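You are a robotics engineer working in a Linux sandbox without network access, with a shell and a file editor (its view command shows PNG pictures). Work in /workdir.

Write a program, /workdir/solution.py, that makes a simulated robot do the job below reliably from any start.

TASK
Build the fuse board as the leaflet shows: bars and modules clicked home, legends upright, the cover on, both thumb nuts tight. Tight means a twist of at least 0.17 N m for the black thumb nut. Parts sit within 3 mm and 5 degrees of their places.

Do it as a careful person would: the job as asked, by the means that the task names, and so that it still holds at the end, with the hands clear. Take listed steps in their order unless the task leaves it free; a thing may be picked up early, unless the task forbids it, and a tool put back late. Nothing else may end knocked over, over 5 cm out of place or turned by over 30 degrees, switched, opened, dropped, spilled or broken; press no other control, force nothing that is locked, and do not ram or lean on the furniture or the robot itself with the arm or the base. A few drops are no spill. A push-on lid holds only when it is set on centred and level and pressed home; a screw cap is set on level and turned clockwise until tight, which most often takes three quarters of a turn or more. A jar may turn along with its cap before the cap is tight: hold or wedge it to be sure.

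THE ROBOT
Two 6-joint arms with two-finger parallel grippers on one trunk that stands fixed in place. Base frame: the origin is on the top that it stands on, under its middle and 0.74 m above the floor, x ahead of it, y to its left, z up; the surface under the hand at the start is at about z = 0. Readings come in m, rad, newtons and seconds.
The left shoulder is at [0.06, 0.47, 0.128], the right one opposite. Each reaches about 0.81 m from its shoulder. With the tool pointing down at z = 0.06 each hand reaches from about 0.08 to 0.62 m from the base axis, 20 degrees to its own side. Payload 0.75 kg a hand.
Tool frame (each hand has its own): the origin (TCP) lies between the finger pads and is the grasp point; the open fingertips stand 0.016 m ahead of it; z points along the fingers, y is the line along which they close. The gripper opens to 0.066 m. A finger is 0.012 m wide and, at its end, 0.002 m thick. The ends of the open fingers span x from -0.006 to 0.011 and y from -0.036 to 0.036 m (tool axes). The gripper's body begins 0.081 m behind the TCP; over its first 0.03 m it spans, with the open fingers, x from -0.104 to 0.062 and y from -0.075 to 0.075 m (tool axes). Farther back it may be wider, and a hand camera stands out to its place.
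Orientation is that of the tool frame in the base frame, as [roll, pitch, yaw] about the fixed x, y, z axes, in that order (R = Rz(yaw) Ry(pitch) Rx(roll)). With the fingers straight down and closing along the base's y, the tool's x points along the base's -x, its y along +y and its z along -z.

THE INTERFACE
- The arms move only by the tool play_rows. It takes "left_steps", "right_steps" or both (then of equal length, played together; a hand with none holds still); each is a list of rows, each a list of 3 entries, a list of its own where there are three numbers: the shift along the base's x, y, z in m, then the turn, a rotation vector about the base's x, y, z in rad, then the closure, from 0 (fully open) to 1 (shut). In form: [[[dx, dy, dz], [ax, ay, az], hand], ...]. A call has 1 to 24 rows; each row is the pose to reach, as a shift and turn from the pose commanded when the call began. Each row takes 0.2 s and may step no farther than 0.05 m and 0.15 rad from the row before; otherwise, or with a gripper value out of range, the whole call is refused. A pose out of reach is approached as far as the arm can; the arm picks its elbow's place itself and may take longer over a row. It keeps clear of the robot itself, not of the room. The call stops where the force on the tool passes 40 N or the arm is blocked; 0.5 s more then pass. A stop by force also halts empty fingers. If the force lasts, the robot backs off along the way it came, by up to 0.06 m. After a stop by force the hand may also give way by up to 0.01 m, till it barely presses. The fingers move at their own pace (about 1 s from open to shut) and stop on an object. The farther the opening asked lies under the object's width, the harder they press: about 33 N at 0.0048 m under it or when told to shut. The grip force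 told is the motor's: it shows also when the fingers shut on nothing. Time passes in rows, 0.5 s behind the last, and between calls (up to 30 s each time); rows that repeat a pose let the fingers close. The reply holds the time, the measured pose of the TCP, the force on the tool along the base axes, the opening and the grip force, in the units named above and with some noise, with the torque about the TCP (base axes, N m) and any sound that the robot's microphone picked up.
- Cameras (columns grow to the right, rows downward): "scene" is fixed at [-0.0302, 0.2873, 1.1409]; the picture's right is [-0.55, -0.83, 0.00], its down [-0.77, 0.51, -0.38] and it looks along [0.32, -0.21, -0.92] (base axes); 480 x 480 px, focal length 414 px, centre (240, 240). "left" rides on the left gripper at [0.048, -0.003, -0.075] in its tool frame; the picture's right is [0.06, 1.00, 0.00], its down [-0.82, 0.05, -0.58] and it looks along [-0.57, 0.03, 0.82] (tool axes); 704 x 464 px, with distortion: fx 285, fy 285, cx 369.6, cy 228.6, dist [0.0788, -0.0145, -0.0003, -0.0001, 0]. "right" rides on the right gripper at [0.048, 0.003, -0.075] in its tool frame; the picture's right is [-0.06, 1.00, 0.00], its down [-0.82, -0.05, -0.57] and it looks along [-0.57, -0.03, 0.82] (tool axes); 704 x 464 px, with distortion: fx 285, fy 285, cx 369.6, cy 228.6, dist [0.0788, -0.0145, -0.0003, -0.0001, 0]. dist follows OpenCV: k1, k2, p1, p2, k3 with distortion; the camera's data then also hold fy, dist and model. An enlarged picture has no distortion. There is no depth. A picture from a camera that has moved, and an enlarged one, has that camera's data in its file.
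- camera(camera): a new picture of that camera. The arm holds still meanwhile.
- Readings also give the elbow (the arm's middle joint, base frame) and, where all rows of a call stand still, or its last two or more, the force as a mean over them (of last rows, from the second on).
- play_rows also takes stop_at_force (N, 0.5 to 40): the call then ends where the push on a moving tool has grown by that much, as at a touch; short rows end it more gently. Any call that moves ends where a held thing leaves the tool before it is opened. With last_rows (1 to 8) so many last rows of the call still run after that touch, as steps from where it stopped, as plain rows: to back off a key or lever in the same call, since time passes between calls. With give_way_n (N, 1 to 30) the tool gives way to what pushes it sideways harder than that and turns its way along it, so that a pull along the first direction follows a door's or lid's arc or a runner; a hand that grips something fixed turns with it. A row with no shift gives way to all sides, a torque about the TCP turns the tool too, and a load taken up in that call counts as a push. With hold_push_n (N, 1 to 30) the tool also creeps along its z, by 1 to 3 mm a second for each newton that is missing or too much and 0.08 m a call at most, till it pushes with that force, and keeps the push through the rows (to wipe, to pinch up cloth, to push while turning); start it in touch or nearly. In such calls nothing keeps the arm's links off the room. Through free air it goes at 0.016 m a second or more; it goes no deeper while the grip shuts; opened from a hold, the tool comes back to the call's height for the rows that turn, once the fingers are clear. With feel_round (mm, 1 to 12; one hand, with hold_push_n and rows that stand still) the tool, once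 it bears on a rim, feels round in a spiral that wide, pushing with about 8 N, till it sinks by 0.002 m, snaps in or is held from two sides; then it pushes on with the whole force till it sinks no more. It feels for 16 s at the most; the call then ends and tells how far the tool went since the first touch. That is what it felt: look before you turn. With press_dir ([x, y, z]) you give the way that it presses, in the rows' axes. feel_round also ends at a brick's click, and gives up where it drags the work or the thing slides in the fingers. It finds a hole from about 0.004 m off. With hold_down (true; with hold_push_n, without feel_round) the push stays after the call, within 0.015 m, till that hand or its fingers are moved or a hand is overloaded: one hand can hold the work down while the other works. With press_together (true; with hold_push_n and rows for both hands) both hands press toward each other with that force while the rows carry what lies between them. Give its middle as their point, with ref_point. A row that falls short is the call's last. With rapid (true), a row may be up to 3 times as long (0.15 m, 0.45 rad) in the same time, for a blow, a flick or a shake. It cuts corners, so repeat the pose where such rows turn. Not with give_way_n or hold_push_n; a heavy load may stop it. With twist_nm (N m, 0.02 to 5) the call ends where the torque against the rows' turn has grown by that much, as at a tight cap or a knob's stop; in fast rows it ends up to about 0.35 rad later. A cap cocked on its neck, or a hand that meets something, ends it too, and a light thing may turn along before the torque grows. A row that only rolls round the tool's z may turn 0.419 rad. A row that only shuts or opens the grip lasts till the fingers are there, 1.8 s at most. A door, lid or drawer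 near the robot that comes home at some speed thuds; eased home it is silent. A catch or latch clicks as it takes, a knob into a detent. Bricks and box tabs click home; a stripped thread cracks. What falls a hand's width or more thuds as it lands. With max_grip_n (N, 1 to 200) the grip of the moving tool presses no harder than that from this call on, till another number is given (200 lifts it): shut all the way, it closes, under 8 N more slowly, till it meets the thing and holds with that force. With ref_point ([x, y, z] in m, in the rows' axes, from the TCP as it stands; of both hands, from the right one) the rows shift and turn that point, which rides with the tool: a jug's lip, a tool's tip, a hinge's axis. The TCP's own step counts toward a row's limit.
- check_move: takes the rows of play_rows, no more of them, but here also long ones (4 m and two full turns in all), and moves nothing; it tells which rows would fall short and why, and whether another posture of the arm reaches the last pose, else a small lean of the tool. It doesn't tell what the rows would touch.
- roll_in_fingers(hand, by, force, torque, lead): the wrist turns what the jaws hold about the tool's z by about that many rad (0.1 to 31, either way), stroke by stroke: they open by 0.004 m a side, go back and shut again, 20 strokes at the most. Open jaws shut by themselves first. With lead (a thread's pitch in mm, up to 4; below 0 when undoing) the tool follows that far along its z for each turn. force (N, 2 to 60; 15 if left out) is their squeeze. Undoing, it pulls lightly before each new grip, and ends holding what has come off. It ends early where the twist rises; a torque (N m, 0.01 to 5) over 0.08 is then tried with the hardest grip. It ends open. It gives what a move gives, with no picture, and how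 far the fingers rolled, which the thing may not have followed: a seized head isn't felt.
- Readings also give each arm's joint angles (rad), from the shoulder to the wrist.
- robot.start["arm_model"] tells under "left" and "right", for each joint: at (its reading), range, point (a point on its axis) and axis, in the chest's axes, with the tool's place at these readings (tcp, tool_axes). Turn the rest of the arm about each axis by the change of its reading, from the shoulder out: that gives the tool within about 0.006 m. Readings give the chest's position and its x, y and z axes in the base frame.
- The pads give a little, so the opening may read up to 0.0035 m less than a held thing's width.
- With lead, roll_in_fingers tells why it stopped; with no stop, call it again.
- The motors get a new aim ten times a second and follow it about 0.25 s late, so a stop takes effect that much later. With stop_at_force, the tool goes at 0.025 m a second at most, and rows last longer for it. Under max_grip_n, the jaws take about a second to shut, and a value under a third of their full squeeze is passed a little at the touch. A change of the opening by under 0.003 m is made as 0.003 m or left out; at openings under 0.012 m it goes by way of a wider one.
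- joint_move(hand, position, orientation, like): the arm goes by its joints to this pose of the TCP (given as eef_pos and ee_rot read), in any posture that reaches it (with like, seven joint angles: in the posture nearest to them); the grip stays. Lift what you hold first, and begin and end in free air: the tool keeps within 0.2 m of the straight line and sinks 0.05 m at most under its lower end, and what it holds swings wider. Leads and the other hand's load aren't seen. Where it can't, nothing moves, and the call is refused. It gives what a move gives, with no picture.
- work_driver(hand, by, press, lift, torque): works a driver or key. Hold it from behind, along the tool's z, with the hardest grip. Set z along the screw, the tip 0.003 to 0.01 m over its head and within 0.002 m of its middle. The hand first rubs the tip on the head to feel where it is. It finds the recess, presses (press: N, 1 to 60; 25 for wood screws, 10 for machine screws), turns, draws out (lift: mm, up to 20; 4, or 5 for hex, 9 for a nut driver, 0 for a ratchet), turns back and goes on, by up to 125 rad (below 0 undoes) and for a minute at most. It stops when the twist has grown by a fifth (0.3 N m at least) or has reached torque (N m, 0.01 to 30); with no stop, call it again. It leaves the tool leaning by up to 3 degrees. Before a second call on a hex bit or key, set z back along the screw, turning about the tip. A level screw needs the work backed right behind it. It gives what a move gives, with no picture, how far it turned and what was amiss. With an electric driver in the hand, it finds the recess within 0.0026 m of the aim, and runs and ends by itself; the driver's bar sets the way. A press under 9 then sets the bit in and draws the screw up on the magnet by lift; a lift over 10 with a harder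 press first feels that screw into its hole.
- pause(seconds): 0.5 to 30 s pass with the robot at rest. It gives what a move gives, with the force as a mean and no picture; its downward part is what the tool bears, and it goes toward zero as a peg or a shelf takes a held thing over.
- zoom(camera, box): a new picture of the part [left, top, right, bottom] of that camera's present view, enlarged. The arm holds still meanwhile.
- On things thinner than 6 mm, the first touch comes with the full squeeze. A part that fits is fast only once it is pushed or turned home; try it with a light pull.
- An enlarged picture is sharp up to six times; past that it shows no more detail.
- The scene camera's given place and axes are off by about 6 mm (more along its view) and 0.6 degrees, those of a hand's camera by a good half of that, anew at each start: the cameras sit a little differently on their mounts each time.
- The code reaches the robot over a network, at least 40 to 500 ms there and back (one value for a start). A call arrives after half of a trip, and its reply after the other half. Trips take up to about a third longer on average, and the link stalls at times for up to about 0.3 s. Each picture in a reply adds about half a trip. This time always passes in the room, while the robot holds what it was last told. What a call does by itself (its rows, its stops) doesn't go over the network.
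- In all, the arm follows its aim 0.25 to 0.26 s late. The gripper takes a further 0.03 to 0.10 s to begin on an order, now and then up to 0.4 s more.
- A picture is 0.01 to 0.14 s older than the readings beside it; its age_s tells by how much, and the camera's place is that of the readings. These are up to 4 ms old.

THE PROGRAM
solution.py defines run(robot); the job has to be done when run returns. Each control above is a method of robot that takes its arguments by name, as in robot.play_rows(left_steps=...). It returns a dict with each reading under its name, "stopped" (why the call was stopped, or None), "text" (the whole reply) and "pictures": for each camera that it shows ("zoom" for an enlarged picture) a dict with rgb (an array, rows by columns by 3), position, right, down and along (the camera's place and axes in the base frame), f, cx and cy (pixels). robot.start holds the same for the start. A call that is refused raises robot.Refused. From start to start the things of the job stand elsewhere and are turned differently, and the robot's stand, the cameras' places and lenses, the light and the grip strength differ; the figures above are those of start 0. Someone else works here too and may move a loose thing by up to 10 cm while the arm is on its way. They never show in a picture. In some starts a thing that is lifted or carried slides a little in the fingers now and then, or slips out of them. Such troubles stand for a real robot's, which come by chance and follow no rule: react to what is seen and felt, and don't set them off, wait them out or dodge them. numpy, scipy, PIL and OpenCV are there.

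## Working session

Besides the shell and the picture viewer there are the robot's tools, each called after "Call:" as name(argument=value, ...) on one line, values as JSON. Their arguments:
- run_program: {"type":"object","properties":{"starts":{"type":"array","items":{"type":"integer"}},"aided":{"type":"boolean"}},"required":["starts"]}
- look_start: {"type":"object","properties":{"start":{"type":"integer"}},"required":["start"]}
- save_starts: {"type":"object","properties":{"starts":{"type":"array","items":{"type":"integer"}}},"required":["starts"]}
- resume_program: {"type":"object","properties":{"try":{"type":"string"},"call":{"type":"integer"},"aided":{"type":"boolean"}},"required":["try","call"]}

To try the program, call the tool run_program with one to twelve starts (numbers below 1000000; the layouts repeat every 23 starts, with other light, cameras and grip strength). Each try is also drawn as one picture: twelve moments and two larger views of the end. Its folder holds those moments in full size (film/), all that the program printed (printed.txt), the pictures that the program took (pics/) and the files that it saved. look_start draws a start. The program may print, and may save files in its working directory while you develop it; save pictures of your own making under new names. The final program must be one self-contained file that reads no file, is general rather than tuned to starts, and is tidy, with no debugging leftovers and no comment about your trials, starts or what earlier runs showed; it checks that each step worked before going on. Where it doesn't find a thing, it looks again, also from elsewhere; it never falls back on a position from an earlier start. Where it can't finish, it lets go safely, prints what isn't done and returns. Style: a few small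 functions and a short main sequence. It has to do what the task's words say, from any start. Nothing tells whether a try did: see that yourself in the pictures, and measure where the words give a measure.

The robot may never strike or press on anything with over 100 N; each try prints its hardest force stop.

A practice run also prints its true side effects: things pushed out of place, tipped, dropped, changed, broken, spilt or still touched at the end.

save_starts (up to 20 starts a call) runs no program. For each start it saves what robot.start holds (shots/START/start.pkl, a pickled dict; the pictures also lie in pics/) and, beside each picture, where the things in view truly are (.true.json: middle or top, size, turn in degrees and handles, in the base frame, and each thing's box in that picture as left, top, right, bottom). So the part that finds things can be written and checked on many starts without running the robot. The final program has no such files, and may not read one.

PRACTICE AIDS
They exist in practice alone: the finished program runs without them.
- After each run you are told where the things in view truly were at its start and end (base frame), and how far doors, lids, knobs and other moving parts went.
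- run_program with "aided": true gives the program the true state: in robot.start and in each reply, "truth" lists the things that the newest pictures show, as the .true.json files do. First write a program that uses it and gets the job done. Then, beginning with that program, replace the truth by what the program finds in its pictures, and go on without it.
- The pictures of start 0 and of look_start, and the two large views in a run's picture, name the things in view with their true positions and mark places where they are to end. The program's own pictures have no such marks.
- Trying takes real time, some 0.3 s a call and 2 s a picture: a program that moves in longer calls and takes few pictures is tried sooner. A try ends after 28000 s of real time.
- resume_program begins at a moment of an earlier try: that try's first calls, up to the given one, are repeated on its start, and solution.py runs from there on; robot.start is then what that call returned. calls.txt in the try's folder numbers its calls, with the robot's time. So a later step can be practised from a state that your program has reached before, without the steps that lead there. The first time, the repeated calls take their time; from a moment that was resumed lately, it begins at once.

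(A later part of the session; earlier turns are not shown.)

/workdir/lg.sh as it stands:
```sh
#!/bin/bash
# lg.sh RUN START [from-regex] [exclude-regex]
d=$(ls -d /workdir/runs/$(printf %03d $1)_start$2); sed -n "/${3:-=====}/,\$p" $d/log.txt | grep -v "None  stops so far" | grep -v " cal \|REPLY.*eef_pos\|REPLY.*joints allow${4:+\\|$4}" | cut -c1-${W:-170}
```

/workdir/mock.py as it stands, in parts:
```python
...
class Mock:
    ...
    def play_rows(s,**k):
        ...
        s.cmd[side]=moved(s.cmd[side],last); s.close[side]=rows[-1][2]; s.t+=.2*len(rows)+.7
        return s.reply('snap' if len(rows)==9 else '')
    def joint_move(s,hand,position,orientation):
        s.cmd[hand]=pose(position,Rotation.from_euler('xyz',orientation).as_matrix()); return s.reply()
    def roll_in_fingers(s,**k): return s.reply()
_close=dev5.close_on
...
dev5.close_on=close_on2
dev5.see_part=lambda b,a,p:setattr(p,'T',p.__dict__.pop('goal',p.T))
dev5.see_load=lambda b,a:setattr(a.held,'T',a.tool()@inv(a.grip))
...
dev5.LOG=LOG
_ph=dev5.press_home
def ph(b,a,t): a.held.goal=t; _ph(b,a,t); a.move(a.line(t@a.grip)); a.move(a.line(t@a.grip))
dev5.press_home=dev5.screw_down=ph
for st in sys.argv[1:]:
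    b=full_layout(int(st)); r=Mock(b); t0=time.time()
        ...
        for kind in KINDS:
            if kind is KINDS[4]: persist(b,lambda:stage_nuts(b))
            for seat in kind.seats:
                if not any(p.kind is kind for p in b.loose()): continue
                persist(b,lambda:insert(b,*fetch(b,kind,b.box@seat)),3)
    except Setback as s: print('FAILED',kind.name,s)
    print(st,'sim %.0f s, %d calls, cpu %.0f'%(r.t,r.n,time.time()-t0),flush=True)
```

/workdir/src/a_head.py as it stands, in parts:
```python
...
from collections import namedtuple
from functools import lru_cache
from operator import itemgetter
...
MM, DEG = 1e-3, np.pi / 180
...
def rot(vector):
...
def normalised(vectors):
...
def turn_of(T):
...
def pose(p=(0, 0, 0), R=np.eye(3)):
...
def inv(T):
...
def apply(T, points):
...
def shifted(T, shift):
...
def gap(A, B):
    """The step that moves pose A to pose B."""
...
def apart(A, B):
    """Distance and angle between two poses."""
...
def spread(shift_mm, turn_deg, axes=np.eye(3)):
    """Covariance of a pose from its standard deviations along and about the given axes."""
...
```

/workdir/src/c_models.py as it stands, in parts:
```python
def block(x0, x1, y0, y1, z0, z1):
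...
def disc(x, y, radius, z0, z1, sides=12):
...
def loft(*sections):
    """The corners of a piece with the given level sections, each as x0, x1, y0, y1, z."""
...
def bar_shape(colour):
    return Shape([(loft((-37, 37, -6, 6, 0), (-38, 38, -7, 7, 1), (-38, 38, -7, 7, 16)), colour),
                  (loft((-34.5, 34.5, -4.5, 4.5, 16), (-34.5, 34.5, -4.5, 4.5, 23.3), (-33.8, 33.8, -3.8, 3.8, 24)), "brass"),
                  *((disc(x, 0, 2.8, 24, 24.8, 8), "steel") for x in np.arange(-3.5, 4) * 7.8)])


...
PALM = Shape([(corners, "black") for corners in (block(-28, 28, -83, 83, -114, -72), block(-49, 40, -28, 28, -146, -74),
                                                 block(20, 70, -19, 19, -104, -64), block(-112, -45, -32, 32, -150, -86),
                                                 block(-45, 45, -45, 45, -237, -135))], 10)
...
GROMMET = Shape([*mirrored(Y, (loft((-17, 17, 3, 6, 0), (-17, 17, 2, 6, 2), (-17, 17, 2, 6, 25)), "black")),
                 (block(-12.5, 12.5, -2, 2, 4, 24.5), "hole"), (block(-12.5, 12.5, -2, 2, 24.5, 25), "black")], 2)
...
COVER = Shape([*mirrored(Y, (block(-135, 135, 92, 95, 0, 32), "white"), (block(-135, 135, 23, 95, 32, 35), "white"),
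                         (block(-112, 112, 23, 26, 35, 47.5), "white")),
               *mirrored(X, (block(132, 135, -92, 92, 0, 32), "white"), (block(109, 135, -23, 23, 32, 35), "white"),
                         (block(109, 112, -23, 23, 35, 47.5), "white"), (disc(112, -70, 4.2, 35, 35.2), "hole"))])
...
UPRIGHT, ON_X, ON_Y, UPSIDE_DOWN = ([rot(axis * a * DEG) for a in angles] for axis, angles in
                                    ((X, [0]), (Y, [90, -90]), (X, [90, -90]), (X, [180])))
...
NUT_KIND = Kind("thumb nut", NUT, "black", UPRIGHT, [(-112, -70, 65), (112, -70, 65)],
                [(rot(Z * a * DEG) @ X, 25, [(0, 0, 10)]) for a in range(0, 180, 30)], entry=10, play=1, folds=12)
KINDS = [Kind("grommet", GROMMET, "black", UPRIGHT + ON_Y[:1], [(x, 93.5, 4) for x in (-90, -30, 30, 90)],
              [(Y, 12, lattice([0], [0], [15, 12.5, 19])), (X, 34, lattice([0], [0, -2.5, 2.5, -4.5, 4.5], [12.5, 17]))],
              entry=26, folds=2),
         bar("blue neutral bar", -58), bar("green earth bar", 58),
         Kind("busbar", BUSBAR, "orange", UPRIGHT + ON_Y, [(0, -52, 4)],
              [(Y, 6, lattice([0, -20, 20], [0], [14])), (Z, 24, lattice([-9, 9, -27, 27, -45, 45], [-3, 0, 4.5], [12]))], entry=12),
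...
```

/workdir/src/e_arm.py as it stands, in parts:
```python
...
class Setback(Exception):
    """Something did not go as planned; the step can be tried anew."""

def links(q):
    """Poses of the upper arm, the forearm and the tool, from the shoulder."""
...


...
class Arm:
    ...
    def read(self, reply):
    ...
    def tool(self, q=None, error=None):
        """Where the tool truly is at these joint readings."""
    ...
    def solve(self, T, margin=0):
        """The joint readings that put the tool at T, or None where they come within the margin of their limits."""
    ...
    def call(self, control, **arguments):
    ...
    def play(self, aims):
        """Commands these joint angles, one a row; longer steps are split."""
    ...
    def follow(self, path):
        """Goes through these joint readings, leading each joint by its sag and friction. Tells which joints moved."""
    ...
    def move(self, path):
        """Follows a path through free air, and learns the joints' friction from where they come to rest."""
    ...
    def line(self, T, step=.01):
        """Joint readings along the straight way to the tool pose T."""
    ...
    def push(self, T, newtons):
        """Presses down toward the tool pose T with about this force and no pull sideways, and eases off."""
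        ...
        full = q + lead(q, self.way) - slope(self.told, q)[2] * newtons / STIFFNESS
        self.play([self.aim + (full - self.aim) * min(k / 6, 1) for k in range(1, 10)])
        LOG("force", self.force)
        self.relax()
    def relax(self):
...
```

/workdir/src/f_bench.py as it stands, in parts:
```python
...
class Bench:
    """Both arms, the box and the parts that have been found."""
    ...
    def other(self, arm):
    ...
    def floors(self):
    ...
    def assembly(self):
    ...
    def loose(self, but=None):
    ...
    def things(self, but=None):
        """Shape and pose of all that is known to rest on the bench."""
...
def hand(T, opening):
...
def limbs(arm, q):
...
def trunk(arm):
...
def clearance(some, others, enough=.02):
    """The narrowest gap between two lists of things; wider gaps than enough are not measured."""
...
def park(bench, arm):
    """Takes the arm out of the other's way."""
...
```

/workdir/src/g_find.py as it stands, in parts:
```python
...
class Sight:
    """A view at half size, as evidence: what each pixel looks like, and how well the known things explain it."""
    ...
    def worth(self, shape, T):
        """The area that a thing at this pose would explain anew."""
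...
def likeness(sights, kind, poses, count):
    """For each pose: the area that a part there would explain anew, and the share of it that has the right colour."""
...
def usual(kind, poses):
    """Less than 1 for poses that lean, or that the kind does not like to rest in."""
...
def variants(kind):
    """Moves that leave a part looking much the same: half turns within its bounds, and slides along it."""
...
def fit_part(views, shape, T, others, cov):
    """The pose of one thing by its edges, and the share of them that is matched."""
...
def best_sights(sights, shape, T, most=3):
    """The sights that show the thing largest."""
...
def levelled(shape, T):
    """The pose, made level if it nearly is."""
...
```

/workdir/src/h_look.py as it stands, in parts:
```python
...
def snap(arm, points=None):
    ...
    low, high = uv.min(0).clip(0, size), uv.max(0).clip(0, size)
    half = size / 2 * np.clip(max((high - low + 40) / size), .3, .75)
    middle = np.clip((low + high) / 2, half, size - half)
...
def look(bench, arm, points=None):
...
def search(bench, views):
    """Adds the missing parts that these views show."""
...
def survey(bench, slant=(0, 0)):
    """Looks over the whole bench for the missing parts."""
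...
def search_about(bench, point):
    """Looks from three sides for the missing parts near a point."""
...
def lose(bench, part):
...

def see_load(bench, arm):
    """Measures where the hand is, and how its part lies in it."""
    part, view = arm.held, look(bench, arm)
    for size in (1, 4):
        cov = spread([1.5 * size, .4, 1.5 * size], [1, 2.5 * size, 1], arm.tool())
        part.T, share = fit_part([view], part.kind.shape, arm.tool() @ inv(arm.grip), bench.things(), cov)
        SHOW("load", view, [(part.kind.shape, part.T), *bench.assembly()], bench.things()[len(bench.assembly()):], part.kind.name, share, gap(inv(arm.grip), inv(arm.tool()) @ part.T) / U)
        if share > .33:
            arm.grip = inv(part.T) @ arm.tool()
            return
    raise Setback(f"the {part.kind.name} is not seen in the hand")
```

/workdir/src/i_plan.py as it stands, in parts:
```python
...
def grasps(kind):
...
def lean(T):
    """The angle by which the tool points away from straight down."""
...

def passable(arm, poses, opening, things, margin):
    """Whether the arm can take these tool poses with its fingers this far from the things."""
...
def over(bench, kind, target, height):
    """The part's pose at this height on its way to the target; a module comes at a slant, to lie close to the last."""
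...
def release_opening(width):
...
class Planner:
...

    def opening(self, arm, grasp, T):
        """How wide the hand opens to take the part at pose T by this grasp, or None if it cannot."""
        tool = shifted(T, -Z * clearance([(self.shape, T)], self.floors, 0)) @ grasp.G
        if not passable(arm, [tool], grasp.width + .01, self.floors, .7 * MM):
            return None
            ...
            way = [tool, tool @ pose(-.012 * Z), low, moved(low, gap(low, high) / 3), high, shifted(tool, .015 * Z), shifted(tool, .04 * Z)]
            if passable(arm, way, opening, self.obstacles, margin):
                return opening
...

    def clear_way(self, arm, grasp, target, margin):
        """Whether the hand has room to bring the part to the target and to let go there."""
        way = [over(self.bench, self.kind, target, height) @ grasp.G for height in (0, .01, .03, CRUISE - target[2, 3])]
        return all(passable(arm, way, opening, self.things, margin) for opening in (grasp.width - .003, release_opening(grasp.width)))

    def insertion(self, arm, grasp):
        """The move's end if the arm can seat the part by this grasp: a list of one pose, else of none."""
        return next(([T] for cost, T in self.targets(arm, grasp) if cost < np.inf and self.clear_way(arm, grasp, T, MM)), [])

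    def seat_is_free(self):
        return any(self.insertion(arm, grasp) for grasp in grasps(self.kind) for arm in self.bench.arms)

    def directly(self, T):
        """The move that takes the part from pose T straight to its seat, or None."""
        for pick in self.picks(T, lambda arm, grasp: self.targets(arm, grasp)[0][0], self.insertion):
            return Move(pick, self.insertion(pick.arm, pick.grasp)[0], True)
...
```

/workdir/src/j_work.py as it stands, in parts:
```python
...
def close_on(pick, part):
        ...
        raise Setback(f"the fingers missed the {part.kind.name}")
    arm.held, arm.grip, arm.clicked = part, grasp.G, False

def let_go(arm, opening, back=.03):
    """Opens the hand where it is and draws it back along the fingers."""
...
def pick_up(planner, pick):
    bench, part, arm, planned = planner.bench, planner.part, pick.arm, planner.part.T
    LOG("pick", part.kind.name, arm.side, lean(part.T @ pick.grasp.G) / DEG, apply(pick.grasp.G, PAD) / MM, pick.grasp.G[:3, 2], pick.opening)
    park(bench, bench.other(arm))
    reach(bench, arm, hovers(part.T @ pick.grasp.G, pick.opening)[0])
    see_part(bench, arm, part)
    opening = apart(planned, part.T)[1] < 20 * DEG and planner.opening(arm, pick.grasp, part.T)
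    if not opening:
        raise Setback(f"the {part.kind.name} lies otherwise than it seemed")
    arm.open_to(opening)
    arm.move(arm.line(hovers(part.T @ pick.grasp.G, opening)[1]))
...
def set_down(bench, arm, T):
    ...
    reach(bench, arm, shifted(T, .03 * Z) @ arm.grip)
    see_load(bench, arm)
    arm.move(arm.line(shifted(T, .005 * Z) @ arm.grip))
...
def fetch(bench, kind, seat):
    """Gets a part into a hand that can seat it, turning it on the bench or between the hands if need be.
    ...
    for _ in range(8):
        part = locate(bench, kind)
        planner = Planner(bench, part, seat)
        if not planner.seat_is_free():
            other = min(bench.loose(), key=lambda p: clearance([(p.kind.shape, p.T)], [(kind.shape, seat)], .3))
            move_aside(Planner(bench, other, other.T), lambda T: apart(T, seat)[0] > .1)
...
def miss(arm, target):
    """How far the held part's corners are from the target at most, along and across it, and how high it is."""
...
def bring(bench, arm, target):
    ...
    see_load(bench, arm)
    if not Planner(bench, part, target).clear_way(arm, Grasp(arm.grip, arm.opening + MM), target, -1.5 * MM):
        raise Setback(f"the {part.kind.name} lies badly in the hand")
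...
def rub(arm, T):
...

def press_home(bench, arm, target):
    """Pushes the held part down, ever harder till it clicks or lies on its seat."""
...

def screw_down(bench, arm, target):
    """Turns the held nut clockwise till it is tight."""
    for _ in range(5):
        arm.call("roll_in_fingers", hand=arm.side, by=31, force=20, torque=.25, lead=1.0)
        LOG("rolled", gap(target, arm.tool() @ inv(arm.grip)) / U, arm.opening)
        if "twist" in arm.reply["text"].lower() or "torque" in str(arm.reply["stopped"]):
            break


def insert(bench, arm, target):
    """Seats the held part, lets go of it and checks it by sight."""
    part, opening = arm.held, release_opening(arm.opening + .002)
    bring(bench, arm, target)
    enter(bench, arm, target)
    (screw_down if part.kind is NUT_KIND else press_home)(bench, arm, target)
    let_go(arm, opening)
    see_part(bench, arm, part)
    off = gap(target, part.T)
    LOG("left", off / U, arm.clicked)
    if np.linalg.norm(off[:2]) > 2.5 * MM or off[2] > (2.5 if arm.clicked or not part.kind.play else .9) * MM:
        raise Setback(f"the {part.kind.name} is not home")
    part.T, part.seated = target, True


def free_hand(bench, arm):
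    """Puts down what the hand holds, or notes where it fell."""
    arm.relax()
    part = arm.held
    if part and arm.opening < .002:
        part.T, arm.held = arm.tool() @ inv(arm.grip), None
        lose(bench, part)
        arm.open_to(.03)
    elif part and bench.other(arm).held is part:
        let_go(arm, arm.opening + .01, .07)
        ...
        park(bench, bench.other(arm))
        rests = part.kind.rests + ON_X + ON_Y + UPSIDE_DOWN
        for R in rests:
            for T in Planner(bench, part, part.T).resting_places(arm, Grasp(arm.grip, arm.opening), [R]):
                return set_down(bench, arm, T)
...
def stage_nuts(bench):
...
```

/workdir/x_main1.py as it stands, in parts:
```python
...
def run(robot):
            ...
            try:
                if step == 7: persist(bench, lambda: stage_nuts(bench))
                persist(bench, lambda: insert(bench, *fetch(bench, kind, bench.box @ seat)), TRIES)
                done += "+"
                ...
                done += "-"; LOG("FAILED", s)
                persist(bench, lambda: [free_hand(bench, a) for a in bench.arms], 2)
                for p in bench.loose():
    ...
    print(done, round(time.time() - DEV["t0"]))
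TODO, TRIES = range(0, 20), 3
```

View /workdir/v/a.png

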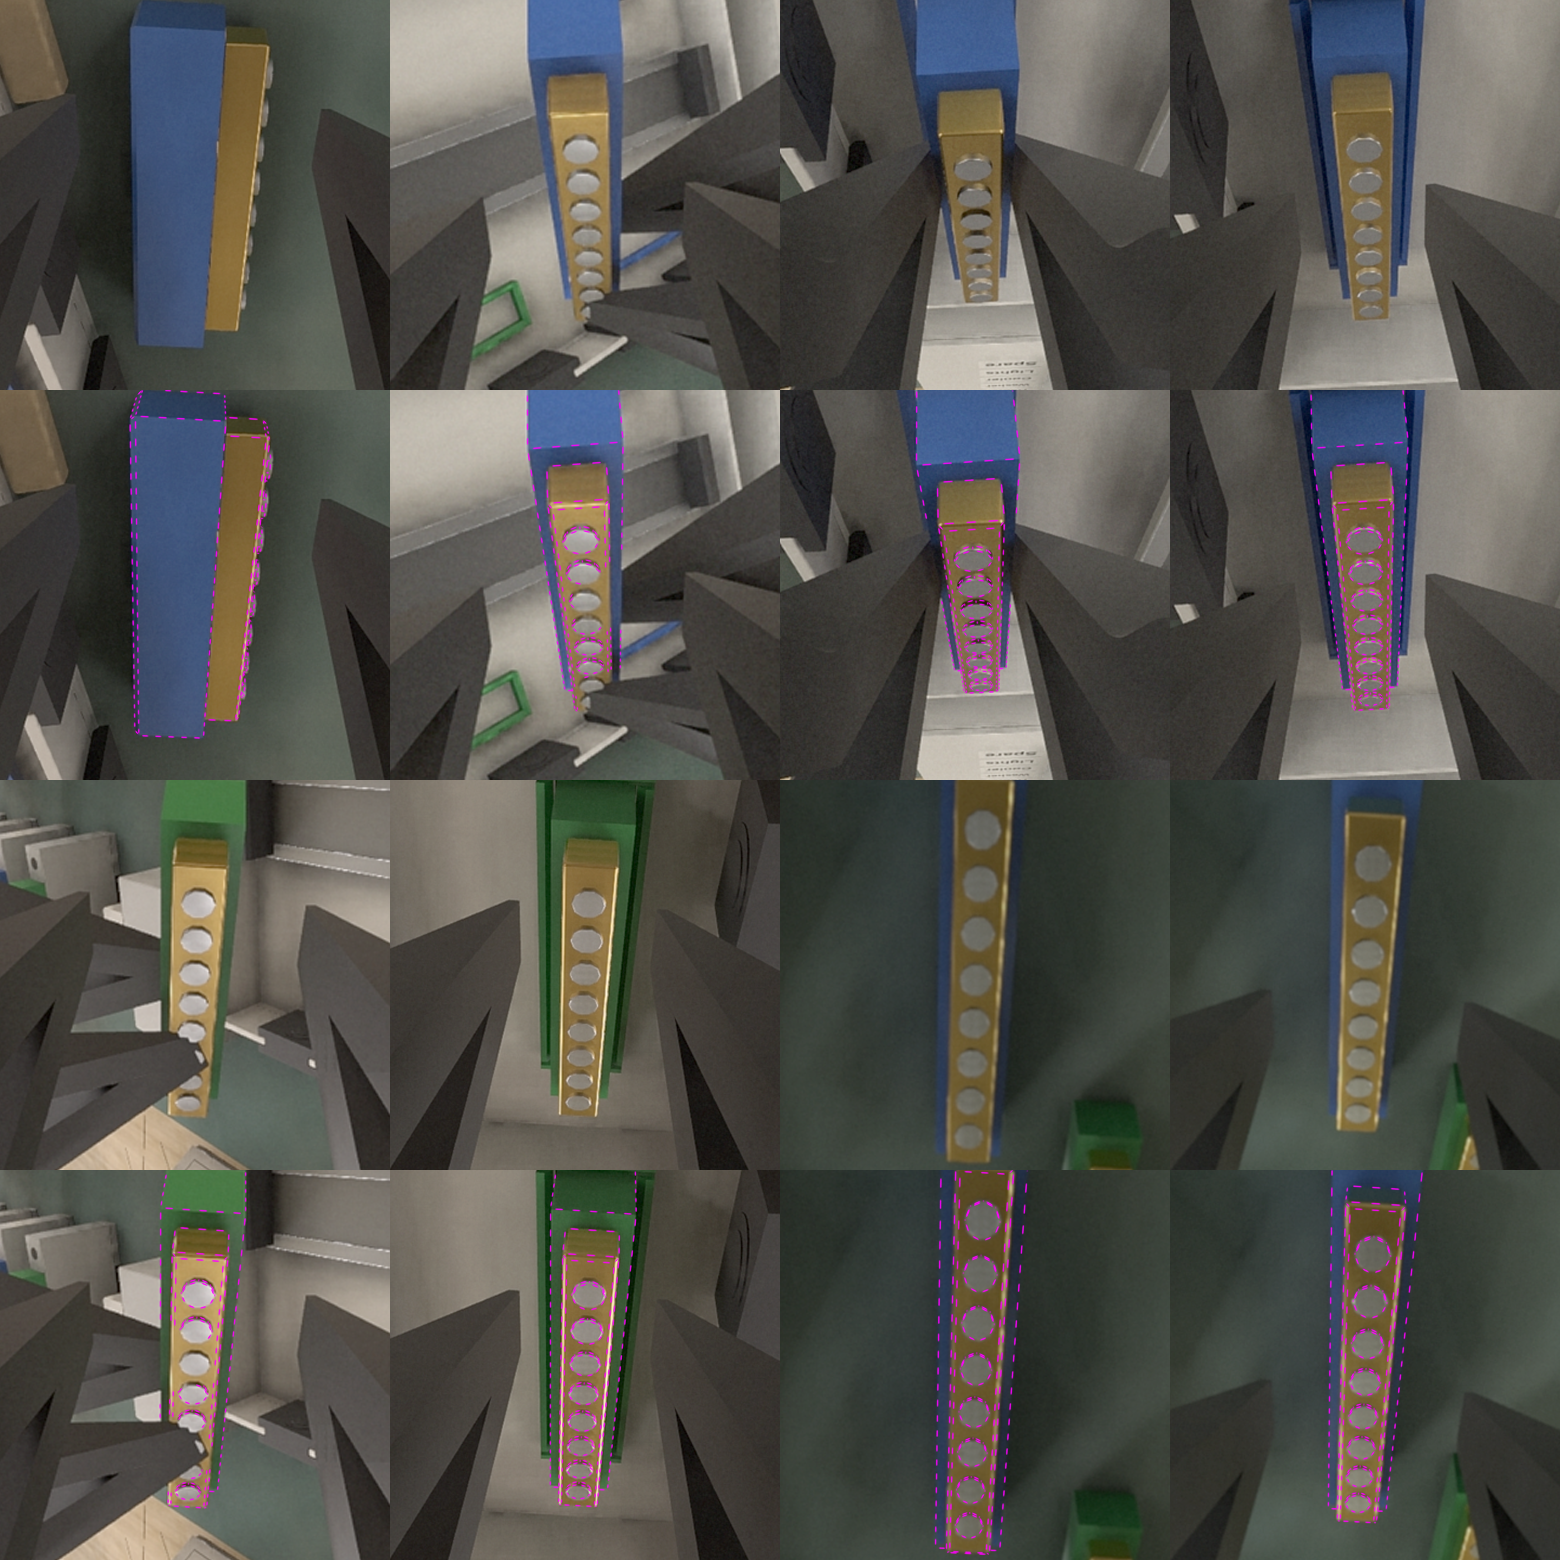

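```bash
cd /workdir; cp -r src src_018; cat > ed.py <<'E'
def sub(f,a,b):
    s=open('/workdir/src/'+f).read(); assert s.count(a)==1,(f,s.count(a),a[:60]); open('/workdir/src/'+f,'w').write(s.replace(a,b))
def fun(f,name,new,indent=''):
    """replace a whole function"""
    import re
    s=open('/workdir/src/'+f).read()
    m=re.search(r'^'+indent+r'def '+name+r'\(.*?(?=^'+(indent+r'(?:def |@)|^' if indent else '')+r'(?:def |class |@|# ---|[A-Z_]+ ?[=,])|\Z)',s,re.S|re.M); assert m,name
    tail=m.group(0)[len(m.group(0).rstrip('\n')):]
    open('/workdir/src/'+f,'w').write(s[:m.start()]+(new.strip('\n')+tail if new else '')+s[m.end():])
E
python - <<'E'
from ed import *
sub('c_models.py','''(loft((-34.5, 34.5, -4.5, 4.5, 16), (-34.5, 34.5, -4.5, 4.5, 23.3), (-33.8, 33.8, -3.8, 3.8, 24)), "brass"),
                  *((disc(x, 0, 2.8, 24, 24.8, 8), "steel")''','''(block(-34.3, 34.3, -4.3, 4.3, 16, 24), "brass"),
                  *((disc(x, 0, 2.8, 24, 24.6, 8), "grey")''')
sub('c_models.py','entry=10, play=1, folds=12','entry=10, folds=12')
sub('a_head.py','from functools','from contextlib import suppress\nfrom functools')
sub('e_arm.py','''        self.play([self.aim + (full - self.aim) * min(k / 6, 1) for k in range(1, 10)])
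''','''        with suppress(Setback):
            self.play([self.aim + (full - self.aim) * min(k / 6, 1) for k in range(1, 10)])
''')
fun('g_find.py','confirm','''
def confirm(sights, kind, T, others, doubt=1):
    """Fits a guessed pose by its edges, and takes the variant of it that looks best; gives the share matched too."""
    sights, shape = best_sights(sights, kind.shape, T), kind.shape
    for _ in range(2):
        T, share = fit_part([sight.view for sight in sights], shape, T, others, doubt ** 2 * spread(2 + shape.radius / MM / 30, 6 / doubt ** .5))
        if share < .2 or shape is GROMMET and abs(T[2, 2]) < .6:
            break
        poses = np.array([T @ move for move in variants(kind)])
        best = np.argmax([sum(sight.worth(shape, P) for sight in sights) for P in poses] * usual(kind, poses))
        T = poses[best]
        if best == 0:
            break
    return T, share
''')
sub('h_look.py','.3, .75)','.3, .98)')
fun('h_look.py','locate','''
def locate(bench, kind, seat):
    """The loose part of this kind at the seat, else the leftmost; one that is missing is sought where it was last, then all over."""
    if bench.lost_at is not None:
        point, bench.lost_at = bench.lost_at, None
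        search_about(bench, point)
    for slant in ((-.15, .15), (.1, -.2), None):
        parts = [part for part in bench.loose() if part.kind is kind]
        if parts:
            return max(parts, key=lambda part: part.T[1, 3] + (apart(part.T, seat)[0] < .04))
        if slant:
            survey(bench, slant)
    raise Setback(f"no {kind.name} is to be seen")
''')
fun('h_look.py','see_part','''
def measure(view, part, others):
    """The part's pose in this view, if it is about where it should be; else None."""
    sights, found = [Sight(view, others)], []
    for doubt in (1, 3):
        T, share = confirm(sights, part.kind, part.T, others, doubt)
        right = likeness(sights, part.kind, T[None], 2000)[1][0]
        SHOW("part", view, [(part.kind.shape, T)], others, part.kind.name, share, right, gap(part.T, T) / U)
        found += [(share * right / doubt ** .15, T)] * int(share > .2 and right > .25)
        if share > .4 and right > .6:
            break
    return max(found, key=first, default=(0, None))[1]


def see_part(bench, arm, part):
    """Measures a part that lies before the hand, or that the other hand offers."""
    shape, giver, before = part.kind.shape, bench.other(arm), part.T
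    view = look(bench, arm, apply(part.T, shape.middle) + block(-1, 1, -1, 1, 0, 0) * (shape.radius + .01))
    T = measure(view, part, bench.things(part))
    if giver.held is part:
        part.T = before if T is None else T
        giver.grip = inv(part.T) @ before @ giver.grip
    elif T is None:
        lose(bench, part)
        raise Setback(f"the {part.kind.name} is not where it was")
    else:
        T, ray = levelled(shape, T), normalised(apply(T, shape.middle) - view.T[:3, 3])
        height = clearance([(shape, T)], bench.floors())
        part.T = shifted(T, ray * height / 2) if abs(height) < .004 else T
    if apart(before, part.T)[1] > 25 * DEG:
        raise Setback(f"the {part.kind.name} lies otherwise than it seemed")
''')
fun('h_look.py','see_load','''
def see_load(bench, arm):
    """Measures where the hand is, and how its part lies in it."""
    part, shape, found = arm.held, arm.held.kind.shape, []
    view = look(bench, arm, apply(arm.tool() @ inv(arm.grip), shape.frame) if shape is COVER else None)
    for doubt in (1, 4):
        cov = spread([1.5 * doubt, .4, 1.5 * doubt], [1, 2.5 * doubt, 1], arm.tool())
        T, share = fit_part([view], shape, arm.tool() @ inv(arm.grip), bench.things(), cov)
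        SHOW("load", view, [(shape, T), *bench.assembly()], bench.things()[len(bench.assembly()):], part.kind.name, share, gap(inv(arm.grip), inv(arm.tool()) @ T) / U)
        found.append((share / doubt ** .1, T))
        if share > .45:
            break
    share, T = max(found, key=first)
    if share > .15:
        arm.grip = inv(T) @ arm.tool()
    part.T = arm.tool() @ inv(arm.grip)
''')
fun('i_plan.py','passable','''
def passable(arm, poses, opening, things, margin, slack=0):
    """Whether the arm can take these tool poses with its fingers this far from the things; slack eases all limits."""
    for T in poses:
        q = arm.solve(T, .08 - 40 * slack)
        if (q is None or clearance(hand(T, opening)[:1], things, margin) < margin - slack
                or clearance([(PALM, T), *limbs(arm, q)], things, MM) < -slack or clearance([(PALM, T)], trunk(arm)) < .012 - slack):
            return False
    return True
''')
sub('i_plan.py','def opening(self, arm, grasp, T):','def opening(self, arm, grasp, T, slack=0):')
sub('i_plan.py','self.floors, .7 * MM):','self.floors, .7 * MM, slack):')
sub('i_plan.py','self.obstacles, margin):','self.obstacles, margin, slack):')
sub('i_plan.py','def clear_way(self, arm, grasp, target, margin):','def clear_way(self, arm, grasp, target, slack=0):')
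sub('i_plan.py','opening, self.things, margin) for opening','opening, self.things, MM, slack) for opening')
sub('i_plan.py','self.clear_way(arm, grasp, T, MM))','self.clear_way(arm, grasp, T))')
sub('i_plan.py','''        q = arm.solve(T, .08 - 40 * slack)''','''        q = arm.solve(T, .02 if slack else .08)''')
fun('i_plan.py','seat_is_free','''
    def seat_is_free(self):
        others = [(part.kind.shape, part.T) for part in self.bench.loose(self.part)]
        return (clearance([(self.shape, shifted(self.seat, height * Z)) for height in (0, .02)], others) > MM
                and any(self.insertion(arm, grasp) for grasp in grasps(self.kind) for arm in self.bench.arms))
''','    ')
sub('j_work.py','''    bench, part, arm, planned = planner.bench, planner.part, pick.arm, planner.part.T
''','''    bench, part, arm = planner.bench, planner.part, pick.arm
''')
sub('j_work.py','''    opening = apart(planned, part.T)[1] < 20 * DEG and planner.opening(arm, pick.grasp, part.T)
    if not opening:
        raise Setback(f"the {part.kind.name} lies otherwise than it seemed")
''','''    opening = planner.opening(arm, pick.grasp, part.T) or planner.opening(arm, pick.grasp, part.T, 1.5 * MM)
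    if not opening:
        raise Setback(f"the hand has no room at the {part.kind.name}")
''')
sub('j_work.py','arm.held, arm.grip, arm.clicked = part, grasp.G, False','arm.held, arm.grip = part, grasp.G')
sub('j_work.py','locate(bench, kind)','locate(bench, kind, seat)')
sub('j_work.py','min(bench.loose(), key=','min(bench.loose(part) or [part], key=')
sub('j_work.py','target, -1.5 * MM):','target, 2.5 * MM):')
fun('j_work.py','enter','''
def line_up(bench, arm, target, look_first):
    """Takes the held part to just over the mouth of its seat."""
    above = over(bench, arm.held.kind, target, arm.held.kind.entry + .004)
    arm.move(arm.line(above @ arm.grip))
    if look_first:
        see_load(bench, arm)
        arm.move(arm.line(above @ arm.grip))
    LOG("above", gap(above @ arm.grip, arm.tool()) / U)


def click_in(bench, arm, target):
    """Lowers the held part till it stands well on its seat, and pushes it ever harder till it is heard to click."""
    kind, home, pushes = arm.held.kind, over(bench, arm.held.kind, target, 0), 0
    arm.clicked = False
    for attempt in range(16):
        line_up(bench, arm, target, attempt % 4 == 3)
        arm.follow(arm.line(shifted(home, -.002 * Z) @ arm.grip, .0025))
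        LOG("peck", miss(arm, home) / MM, gap(home, arm.tool() @ inv(arm.grip)) / U, arm.force)
        along, across, high = miss(arm, home)
        if high < .002 or max(along, across) < kind.play:
            pushes += 1
            for newtons in (16, 24, 31, 34 + 3 * pushes):
                if not arm.clicked:
                    arm.push(home @ arm.grip, newtons)
                    LOG("pushed", newtons, gap(target, arm.tool() @ inv(arm.grip)) / U, arm.clicked)
            see_load(bench, arm) if not arm.clicked else None
        else:
            arm.relax()
        if arm.clicked:
            return
        if pushes == 4:
            break
    raise Setback(f"the {kind.name} does not click home")


def slip_in(bench, arm, target, depth):
    """Lowers the held part by this much into the mouth of its seat, feeling about while it comes down on the rim."""
    kind = arm.held.kind
    mouth, below = (shifted(target, (kind.entry - down) * Z) for down in (0, max(depth, .007)))
    for attempt in range(8):
        line_up(bench, arm, target, attempt > 0)
        arm.follow(arm.line(below @ arm.grip, .0025))
        LOG("peck", miss(arm, mouth) / MM, gap(mouth, arm.tool() @ inv(arm.grip)) / U, arm.force)
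        if miss(arm, mouth)[2] > -.6 * depth:
            rub(arm, shifted(mouth, -.007 * Z))
            arm.follow(arm.line(below @ arm.grip, .0025))
            LOG("rubbed", miss(arm, mouth) / MM, arm.force)
        if miss(arm, mouth)[2] < -.6 * depth * (1 - attempt / 12):
            return
    raise Setback(f"the {kind.name} does not go into its seat")
''')
fun('j_work.py','press_home','''
def slide_home(bench, arm, target):
    """Slides the held part down till it lies on its seat."""
    slip_in(bench, arm, target, .012)
    arm.follow(arm.line(target @ arm.grip, .003))
    for newtons in (10, 20):
        arm.push(target @ arm.grip, newtons)
        LOG("pushed", newtons, gap(target, arm.tool() @ inv(arm.grip)) / U)
        if miss(arm, target)[2] < 1.5 * MM:
            break
''')
fun('j_work.py','screw_down','''
def screw_down(bench, arm, target):
    """Sets the held nut on its stud and turns it clockwise till it is tight."""
    slip_in(bench, arm, target, .0045)
    arm.relax()
    for height in (.004, .002, .001, 0, 0, 0, 0, 0):
        reply = arm.call("roll_in_fingers", hand=arm.side, by=31, force=20, torque=.3, lead=1.0)
        LOG("rolled", gap(target, arm.tool() @ inv(arm.grip)) / U, arm.opening)
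        if "twist" in str(reply["stopped"]):
            return
        turn = turn_of(inv(target) @ arm.tool() @ inv(arm.grip))[2]
        arm.closure = .2
        arm.move(arm.line(target @ pose(height * Z, rot(turn * Z)) @ arm.grip))
    raise Setback("the thumb nut does not get tight")
''')
fun('j_work.py','insert','''
def insert(bench, arm, target):
    """Seats the held part and lets go of it; what does not click is checked by sight."""
    part, shape, opening = arm.held, arm.held.kind.shape, release_opening(arm.opening + .002)
    bring(bench, arm, target)
    (click_in if part.kind.play else screw_down if part.kind is NUT_KIND else slide_home)(bench, arm, target)
    part.seated = bool(part.kind.play)
    try:
        let_go(arm, opening)
    finally:
        part.T = target
    if not part.seated:
        see_part(bench, arm, part)
        off = apply(part.T, shape.middle) - apply(target, shape.middle)
        LOG("left", off / MM)
        if np.linalg.norm(off[:2]) > .005 or off[2] > .003:
            raise Setback(f"the {part.kind.name} is not home")
    part.T, part.seated = target, True


def mount(bench, kind, seat):
    if not any(part.seated and apart(part.T, seat)[0] < MM for part in bench.parts):
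        insert(bench, *fetch(bench, kind, seat))
''')
sub('j_work.py','''        rests = part.kind.rests + ON_X + ON_Y + UPSIDE_DOWN
        for R in rests:
''','''        shape = part.kind.shape
        for R in UPRIGHT + sorted(ON_X + ON_Y + UPSIDE_DOWN, key=lambda R: abs(R[2]) @ (shape.high - shape.low)):
''')
fun('j_work.py','persist','''
def persist(bench, job, *arguments, tries=10):
    """Does a job, and after a setback frees the hands and starts it anew."""
    for attempt in range(tries):
        try:
            for arm in bench.arms if attempt else ():
                free_hand(bench, arm)
            return job(bench, *arguments)
        except Setback as setback:
            LOG("SETBACK", setback)
            if attempt == tries - 1:
                raise
''')
E
grep -n "^def \|^class " src/j_work.py; W=200 ./lg.sh 18 7 "===== 13" | head -16; cat runs/018_start7/calls.txt | sed -n 558,566p | cut -c1-200; ls runs/018_start7 | grep -v "^s[0-9]"
```

```text
5:def reach(bench, arm, T):
9:def close_on(pick, part):
23:def let_go(arm, opening, back=.03):
32:def pick_up(planner, pick):
48:def set_down(bench, arm, T):
61:def hand_over(bench, give, take, T):
77:def shove(planner):
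98:def move_aside(planner, suits):
107:def fetch(bench, kind, seat):
133:def miss(arm, target):
140:def bring(bench, arm, target):
151:def rub(arm, T):
158:def line_up(bench, arm, target, look_first):
168:def click_in(bench, arm, target):
193:def slip_in(bench, arm, target, depth):
210:def slide_home(bench, arm, target):
221:def screw_down(bench, arm, target):
236:def insert(bench, arm, target):
255:def mount(bench, kind, seat):
260:def free_hand(bench, arm):
280:def persist(bench, job, *arguments, tries=10):
293:def stage_nuts(bench):
  855 c360 ===== 13 blue breaker 1214
  855 c360 pick blue breaker right 0.00 [3.5 0.00 57.5] [0.00 0.00 -1.0] 0.06
  859 c361 #122 part blue breaker 0.59 0.87 [-1.8 -0.37 -1.1 -0.03 -0.03 -0.34]
  862 c363 #123 part blue breaker 0.57 0.87 [1.1 -0.00 0.57 0.01 -0.23 -0.06]
  865 c364 at grasp [-0.30 0.74 -0.07 0.07 -0.10 0.05]
  867 c365 width 44.2 45.0
  872 c367 #124 load blue breaker 0.48 [1.0 0.69 -1.0 -0.62 0.00 -0.17]
  872 c367 SETBACK the blue breaker lies badly in the hand
  876 c370 set down [300.0 -144.0 9.0] 0.62
  878 c371 #125 load blue breaker 0.55 [-0.24 -0.68 0.79 0.61 0.12 0.23]
  882 c373 down [-0.49 0.27 -0.47 0.12 -0.08 -0.36]
  886 c376 pick blue breaker right 0.00 [3.5 0.00 57.5] [0.00 0.00 -1.0] 0.06
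  887 c377 #126 part blue breaker 0.62 0.88 [-0.47 0.16 -0.26 -0.44 0.12 -0.39]
  890 c379 #127 part blue breaker 0.60 0.88 [-0.14 -0.20 -0.11 -0.43 0.10 -0.10]
  893 c380 at grasp [0.76 -0.38 0.38 -0.19 0.07 -0.20]
  895 c381 width 44.2 45.0
558 971.0 s play_rows
559 972.8 s play_rows
560 975.5 s play_rows
561 975.9 s zoom
562 978.5 s play_rows
563 978.7 s zoom
564 980.2 s play_rows
565 982.1 s play_rows
566 983.1 s play_rows
calls.txt
film
film.png
log.txt
moves.pkl
pics
printed.txt
solution.py
st00.pkl
st01.pkl
st02.pkl
st03.pkl
st04.pkl
st05.pkl
st06.pkl
st07.pkl
st08.pkl
st09.pkl
st10.pkl
st11.pkl
st12.pkl
st13.pkl
st14.pkl
st15.pkl
st16.pkl
st17.pkl
st18.pkl
st19.pkl
state.pkl
```

```bash
cd /workdir; python - <<'E'
from ed import *
sub('e_arm.py','''def links(q):''','''class Stuck(Exception):
    """A step cannot be finished, and trying anew would do harm."""


def links(q):''')
fun('j_work.py','click_in','''
def click_in(bench, arm, target):
    """Lowers the held part till it stands well on its seat, and pushes it ever harder till it is heard to click."""
    part, home = arm.held, over(bench, arm.held.kind, target, 0)
    arm.clicked, hardest, pushed = False, [37, 40, 44, 48], False
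    for attempt in range(16):
        line_up(bench, arm, target, pushed or attempt % 4 == 3)
        arm.follow(arm.line(shifted(home, -.002 * Z) @ arm.grip, .0025))
        LOG("peck", miss(arm, home) / MM, gap(home, arm.tool() @ inv(arm.grip)) / U, arm.force)
        along, across, high = miss(arm, home)
        pushed = high < .002 or max(along, across) < part.kind.play
        for newtons in (16, 24, 31, hardest.pop(0)) if pushed else (8,):
            if not arm.clicked:
                arm.push(home @ arm.grip, newtons)
                LOG("pushed", newtons, gap(target, arm.tool() @ inv(arm.grip)) / U, arm.clicked)
        if arm.clicked:
            part.seated = True
            return release(arm, target)
        if not hardest:
            break
    raise Setback(f"the {part.kind.name} does not click home")
''')
sub('j_work.py','''        for newtons in (16, 24, 31, hardest.pop(0)) if pushed else (8,):
            if not arm.clicked:
                arm.push(home @ arm.grip, newtons)
                LOG("pushed", newtons, gap(target, arm.tool() @ inv(arm.grip)) / U, arm.clicked)
''','''        for newtons in (16, 24, 31, hardest.pop(0)) if pushed else ():
            if not arm.clicked:
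                arm.push(home @ arm.grip, newtons)
                LOG("pushed", newtons, gap(target, arm.tool() @ inv(arm.grip)) / U, arm.clicked)
        if not pushed:
            arm.relax()
''')
sub('j_work.py','''def click_in(''','''def release(arm, target):
    arm.held.T, arm.held = target, None
    let_go(arm, release_opening(arm.opening + .002))


def see_offset(bench, arm, part, target):
    """How far aside of its seat, and how high over it, the part is seen to lie."""
    see_part(bench, arm, part)
    off = apply(part.T, part.kind.shape.middle) - apply(target, part.kind.shape.middle)
    LOG("left", off / MM)
    return np.linalg.norm(off[:2]), off[2]


def click_in(''')
fun('j_work.py','slide_home','''
def slide_home(bench, arm, target):
    """Slides the held part down till it lies on its seat, and checks that by sight."""
    part = arm.held
    slip_in(bench, arm, target, .012)
    arm.follow(arm.line(target @ arm.grip, .003))
    for newtons in (10, 20):
        arm.push(target @ arm.grip, newtons)
        LOG("pushed", newtons, gap(target, arm.tool() @ inv(arm.grip)) / U)
        if miss(arm, target)[2] < 1.5 * MM:
            break
    release(arm, target)
    aside, high = see_offset(bench, arm, part, target)
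    if aside > .005 or high > .003:
        raise Setback(f"the {part.kind.name} is not home")
    part.T, part.seated = target, True
''')
fun('j_work.py','screw_down','''
def screw_down(bench, arm, target):
    """Sets the held nut on its stud and turns it clockwise till it is tight and seen to lie on the cover."""
    nut = arm.held
    slip_in(bench, arm, target, .0045)
    arm.relax()
    nut.T, arm.held, arm.closure = shifted(target, .004 * Z), None, .4
    for _ in range(12):
        reply = arm.call("roll_in_fingers", hand=arm.side, by=31, force=20, torque=.3, lead=1.0)
        LOG("rolled", (arm.tool()[:3, 3] - target[:3, 3]) / MM, lean(arm.tool()) / DEG, arm.opening)
        let_go(arm, .04)
        aside, high = see_offset(bench, arm, nut, target)
        if aside > .007:
            raise Setback("the thumb nut is not on its stud")
        if "twist" in str(reply["stopped"]) and high < .0025:
            nut.T, nut.seated = target, True
            return
        centred = pose(nut.T[:3, 3] + .02 * Z, rot(Z * np.arctan2(*arm.tool()[1::-1, 0])) @ rot(X * np.pi))
        for _ in range(2):
            arm.move(arm.line(centred))
    raise Stuck("a thumb nut does not get tight")
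''')
fun('j_work.py','insert','')
fun('j_work.py','mount','''
def mount(bench, kind, seat):
    """Gets a part of this kind home in this seat."""
    if not any(part.seated and apart(part.T, seat)[0] < MM for part in bench.parts):
        arm, target = fetch(bench, kind, seat)
        bring(bench, arm, target)
        (click_in if kind.play else screw_down if kind is NUT_KIND else slide_home)(bench, arm, target)
''')
s=open('src/j_work.py').read(); import re; open('src/j_work.py','w').write(re.sub(r'\n{4,}','\n\n\n',s))
open('src/k_main.py','w').write('''

def clear_hands(bench):
    for arm in bench.arms:
        free_hand(bench, arm)
        park(bench, arm)


def run(robot):
    bench, steps = Bench(robot), [(kind, seat) for kind in KINDS for seat in kind.seats]
    try:
        persist(bench, find_box, tries=3)
        persist(bench, survey)
        while steps:
            kind, seat = steps[0]
            if kind.name == "red main switch":
                with suppress(Setback):
                    persist(bench, stage_nuts, tries=4)
            persist(bench, mount, kind, bench.box @ seat)
            steps.pop(0)
    except (Setback, Stuck) as trouble:
        print(f"Stopped because {trouble}. Not done: {', '.join(kind.name for kind, _ in steps)}.")
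    try:
        persist(bench, clear_hands, tries=3)
    except Setback as trouble:
        print(f"The hands are not clear: {trouble}.")
''')
s=open('x_main1.py').read()
s=s.replace('persist(bench, lambda: stage_nuts(bench))','persist(bench, stage_nuts, tries=4)').replace('persist(bench, lambda: insert(bench, *fetch(bench, kind, bench.box @ seat)), TRIES)','persist(bench, mount, kind, bench.box @ seat, tries=TRIES)')
s=s.replace('except Setback as s:','except (Setback, Stuck) as s:').replace('persist(bench, lambda: [free_hand(bench, a) for a in bench.arms], 2)','persist(bench, clear_hands, tries=2)').replace('range(0, 20), 3','range(0, 20), 7')
open('x_main1.py','w').write(s)
s=open('mock.py').read()
s=s.replace('''_ph=dev5.press_home
def ph(b,a,t): a.held.goal=t; _ph(b,a,t); a.move(a.line(t@a.grip)); a.move(a.line(t@a.grip))
dev5.press_home=dev5.screw_down=ph
''','').replace('persist(b,lambda:stage_nuts(b))','persist(b,stage_nuts)').replace('persist(b,lambda:insert(b,*fetch(b,kind,b.box@seat)),3)','persist(b,mount,kind,b.box@seat,tries=3)').replace("return s.reply('snap' if len(rows)==9 else '')","return s.reply('snap' if len(rows)==9 else '')").replace("def roll_in_fingers(s,**k): return s.reply()","def roll_in_fingers(s,**k): return dict(s.reply(),stopped='twist')")
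s=s.replace("dev5.see_part=lambda b,a,p:setattr(p,'T',p.__dict__.pop('goal',p.T))","dev5.see_part=lambda b,a,p:None\ndev5.see_offset=lambda *a:(0,0)")
open('mock.py','w').write(s)
E
sed -n 128,262p src/j_work.py; (OMP_NUM_THREADS=1 python mock.py 0 2 & OMP_NUM_THREADS=1 python mock.py 7 20; wait)
```

```text
            return move.pick.arm, move.goal
        set_down(bench, move.pick.arm, move.goal)
    raise Setback(f"the {kind.name} cannot be got into a grip that seats it")


def miss(arm, target):
    """How far the held part's corners are from the target at most, along and across it, and how high it is."""
    shape, T = arm.held.kind.shape, inv(target) @ arm.tool() @ inv(arm.grip)
    corners = block(*np.c_[shape.low, shape.high].ravel()[:4], 0, 0)
    return np.r_[abs(apply(T, corners) - corners)[:, :2].max(0), T[2, 3]]


def bring(bench, arm, target):
    """Takes the held part to a little over its seat, measuring on the way how it lies in the hand."""
    part = arm.held
    reach(bench, arm, over(bench, part.kind, target, CRUISE - target[2, 3]) @ arm.grip)
    see_load(bench, arm)
    if not Planner(bench, part, target).clear_way(arm, Grasp(arm.grip, arm.opening + MM), target, 2.5 * MM):
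        raise Setback(f"the {part.kind.name} lies badly in the hand")
    arm.move(arm.line(over(bench, part.kind, target, part.kind.entry + .012) @ arm.grip))
    see_load(bench, arm)


def rub(arm, T):
    """Slides the held part round and round pose T, ever wider, and rocks it about the vertical."""
    twist = .6 * MM / arm.held.kind.shape.radius
    arm.follow([arm.joints(moved(T, np.r_[r * MM * np.cos(4 * r), r * MM * np.sin(4 * r), 0, 0, 0, r * twist * np.sin(1.6 * r)]) @ arm.grip)
                for r in [*np.linspace(1, 5, 20), 0]])


def line_up(bench, arm, target, look_first):
    """Takes the held part to just over the mouth of its seat."""
    above = over(bench, arm.held.kind, target, arm.held.kind.entry + .004)
    arm.move(arm.line(above @ arm.grip))
    if look_first:
        see_load(bench, arm)
        arm.move(arm.line(above @ arm.grip))
    LOG("above", gap(above @ arm.grip, arm.tool()) / U)


def release(arm, target):
    arm.held.T, arm.held = target, None
    let_go(arm, release_opening(arm.opening + .002))


def see_offset(bench, arm, part, target):
    """How far aside of its seat, and how high over it, the part is seen to lie."""
    see_part(bench, arm, part)
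    off = apply(part.T, part.kind.shape.middle) - apply(target, part.kind.shape.middle)
    LOG("left", off / MM)
    return np.linalg.norm(off[:2]), off[2]


def click_in(bench, arm, target):
    """Lowers the held part till it stands well on its seat, and pushes it ever harder till it is heard to click."""
    part, home = arm.held, over(bench, arm.held.kind, target, 0)
    arm.clicked, hardest, pushed = False, [37, 40, 44, 48], False
    for attempt in range(16):
        line_up(bench, arm, target, pushed or attempt % 4 == 3)
        arm.follow(arm.line(shifted(home, -.002 * Z) @ arm.grip, .0025))
        LOG("peck", miss(arm, home) / MM, gap(home, arm.tool() @ inv(arm.grip)) / U, arm.force)
        along, across, high = miss(arm, home)
        pushed = high < .002 or max(along, across) < part.kind.play
        for newtons in (16, 24, 31, hardest.pop(0)) if pushed else ():
            if not arm.clicked:
                arm.push(home @ arm.grip, newtons)
                LOG("pushed", newtons, gap(target, arm.tool() @ inv(arm.grip)) / U, arm.clicked)
        if not pushed:
            arm.relax()
        if arm.clicked:
            part.seated = True
            return release(arm, target)
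        if not hardest:
            break
    raise Setback(f"the {part.kind.name} does not click home")


def slip_in(bench, arm, target, depth):
    """Lowers the held part by this much into the mouth of its seat, feeling about while it comes down on the rim."""
    kind = arm.held.kind
    mouth, below = (shifted(target, (kind.entry - down) * Z) for down in (0, max(depth, .007)))
    for attempt in range(8):
        line_up(bench, arm, target, attempt > 0)
        arm.follow(arm.line(below @ arm.grip, .0025))
        LOG("peck", miss(arm, mouth) / MM, gap(mouth, arm.tool() @ inv(arm.grip)) / U, arm.force)
        if miss(arm, mouth)[2] > -.6 * depth:
            rub(arm, shifted(mouth, -.007 * Z))
            arm.follow(arm.line(below @ arm.grip, .0025))
            LOG("rubbed", miss(arm, mouth) / MM, arm.force)
        if miss(arm, mouth)[2] < -.6 * depth * (1 - attempt / 12):
            return
    raise Setback(f"the {kind.name} does not go into its seat")


def slide_home(bench, arm, target):
    """Slides the held part down till it lies on its seat, and checks that by sight."""
    part = arm.held
    slip_in(bench, arm, target, .012)
    arm.follow(arm.line(target @ arm.grip, .003))
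    for newtons in (10, 20):
        arm.push(target @ arm.grip, newtons)
        LOG("pushed", newtons, gap(target, arm.tool() @ inv(arm.grip)) / U)
        if miss(arm, target)[2] < 1.5 * MM:
            break
    release(arm, target)
    aside, high = see_offset(bench, arm, part, target)
    if aside > .005 or high > .003:
        raise Setback(f"the {part.kind.name} is not home")
    part.T, part.seated = target, True


def screw_down(bench, arm, target):
    """Sets the held nut on its stud and turns it clockwise till it is tight and seen to lie on the cover."""
    nut = arm.held
    slip_in(bench, arm, target, .0045)
    arm.relax()
    nut.T, arm.held, arm.closure = shifted(target, .004 * Z), None, .4
    for _ in range(12):
        reply = arm.call("roll_in_fingers", hand=arm.side, by=31, force=20, torque=.3, lead=1.0)
        LOG("rolled", (arm.tool()[:3, 3] - target[:3, 3]) / MM, lean(arm.tool()) / DEG, arm.opening)
        let_go(arm, .04)
        aside, high = see_offset(bench, arm, nut, target)
        if aside > .007:
            raise Setback("the thumb nut is not on its stud")
        if "twist" in str(reply["stopped"]) and high < .0025:
            nut.T, nut.seated = target, True
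            return
        centred = pose(nut.T[:3, 3] + .02 * Z, rot(Z * np.arctan2(*arm.tool()[1::-1, 0])) @ rot(X * np.pi))
        for _ in range(2):
            arm.move(arm.line(centred))
    raise Stuck("a thumb nut does not get tight")


def mount(bench, kind, seat):
    """Gets a part of this kind home in this seat."""
0 sim 706 s, 390 calls, cpu 27
7 sim 664 s, 384 calls, cpu 30
2 sim 668 s, 381 calls, cpu 26
20 sim 749 s, 425 calls, cpu 28
```

```bash
cd /workdir; python - <<'E'
from tools import *
m=start(0)['arm_model']
for s in ('left','right'):
    j=m[s]; j=j['joints'] if isinstance(j,dict) and 'joints' in j else j
    print([x['range'] for x in j])
E
python - <<'E'
import pickle,numpy as np
M=pickle.load(open('/workdir/runs/018_start7/moves.pkl','rb'))
for d in M:
    if 'q0' in d and d['c'] in (558,562,563,577,582,583): print(d['c'],d['q0'].round(2),d['q'].round(2))
E
cat runs/018_start7/printed.txt | tail -5
```

```text
558 [-1.07  0.07  1.88 -0.03  1.18 -0.06] [-1.07  0.08  1.9  -0.03  1.16 -0.06]
563 [-1.06  0.11  1.89 -0.03  1.16  1.34] [-1.06  0.11  1.89 -0.03  1.16  1.34]
577 [ 1.17  0.34  1.52 -0.06  1.32  0.13] [ 1.17  0.35  1.54 -0.06  1.29  0.13]
583 [ 1.16  0.36  1.52 -0.04  1.32 -0.45] [ 1.16  0.36  1.52 -0.04  1.32 -0.45]
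+++++++-++++++++++++ 2645Traceback (most recent call last):
  File "<stdin>", line 5, in <module>
TypeError: string indices must be integers, not 'str'
```

```bash
cd /workdir; python - <<'E'
from tools import *
m=start(0)['arm_model']
print(str(m['left'])[:1500])
E
```

```text
{'at': [0.94824, 0.50562, 0.0, 0.8683, 0.0007, 1.78495, 0.94248], 'range': [[-3.05433, 3.05433], [-1.81514, 1.22173], [0.0, 0.0], [0.03491, 3.10669], [-3.05433, 3.05433], [-1.8326, 2.19911], [-3.05433, 3.05433]], 'point': [[0.06, 0.47, -0.048], [0.06, 0.47, 0.0], [0.06, 0.47, 0.0], [0.1751, 0.3096, 0.2336], [0.2895, 0.1503, 0.2727], [0.3467, 0.0706, 0.2923], [0.3455, 0.072, 0.1876]], 'axis': [[0.0, 0.0, -1.0], [0.8124, 0.5831, 0.0], [0.0, 0.0, 0.0], [0.8124, 0.5831, 0.0], [-0.5719, 0.7967, -0.1955], [0.8125, 0.583, -0.0007], [0.0107, -0.0138, 0.9998]], 'slides': [False, False, False, False, False, False, False], 'tcp': [0.3446, 0.0733, 0.0926], 'tool_axes': [[-0.9999, 0.005, 0.01], [0.0051, 0.9999, 0.0137], [-0.0099, 0.0138, -0.9999]]}
```

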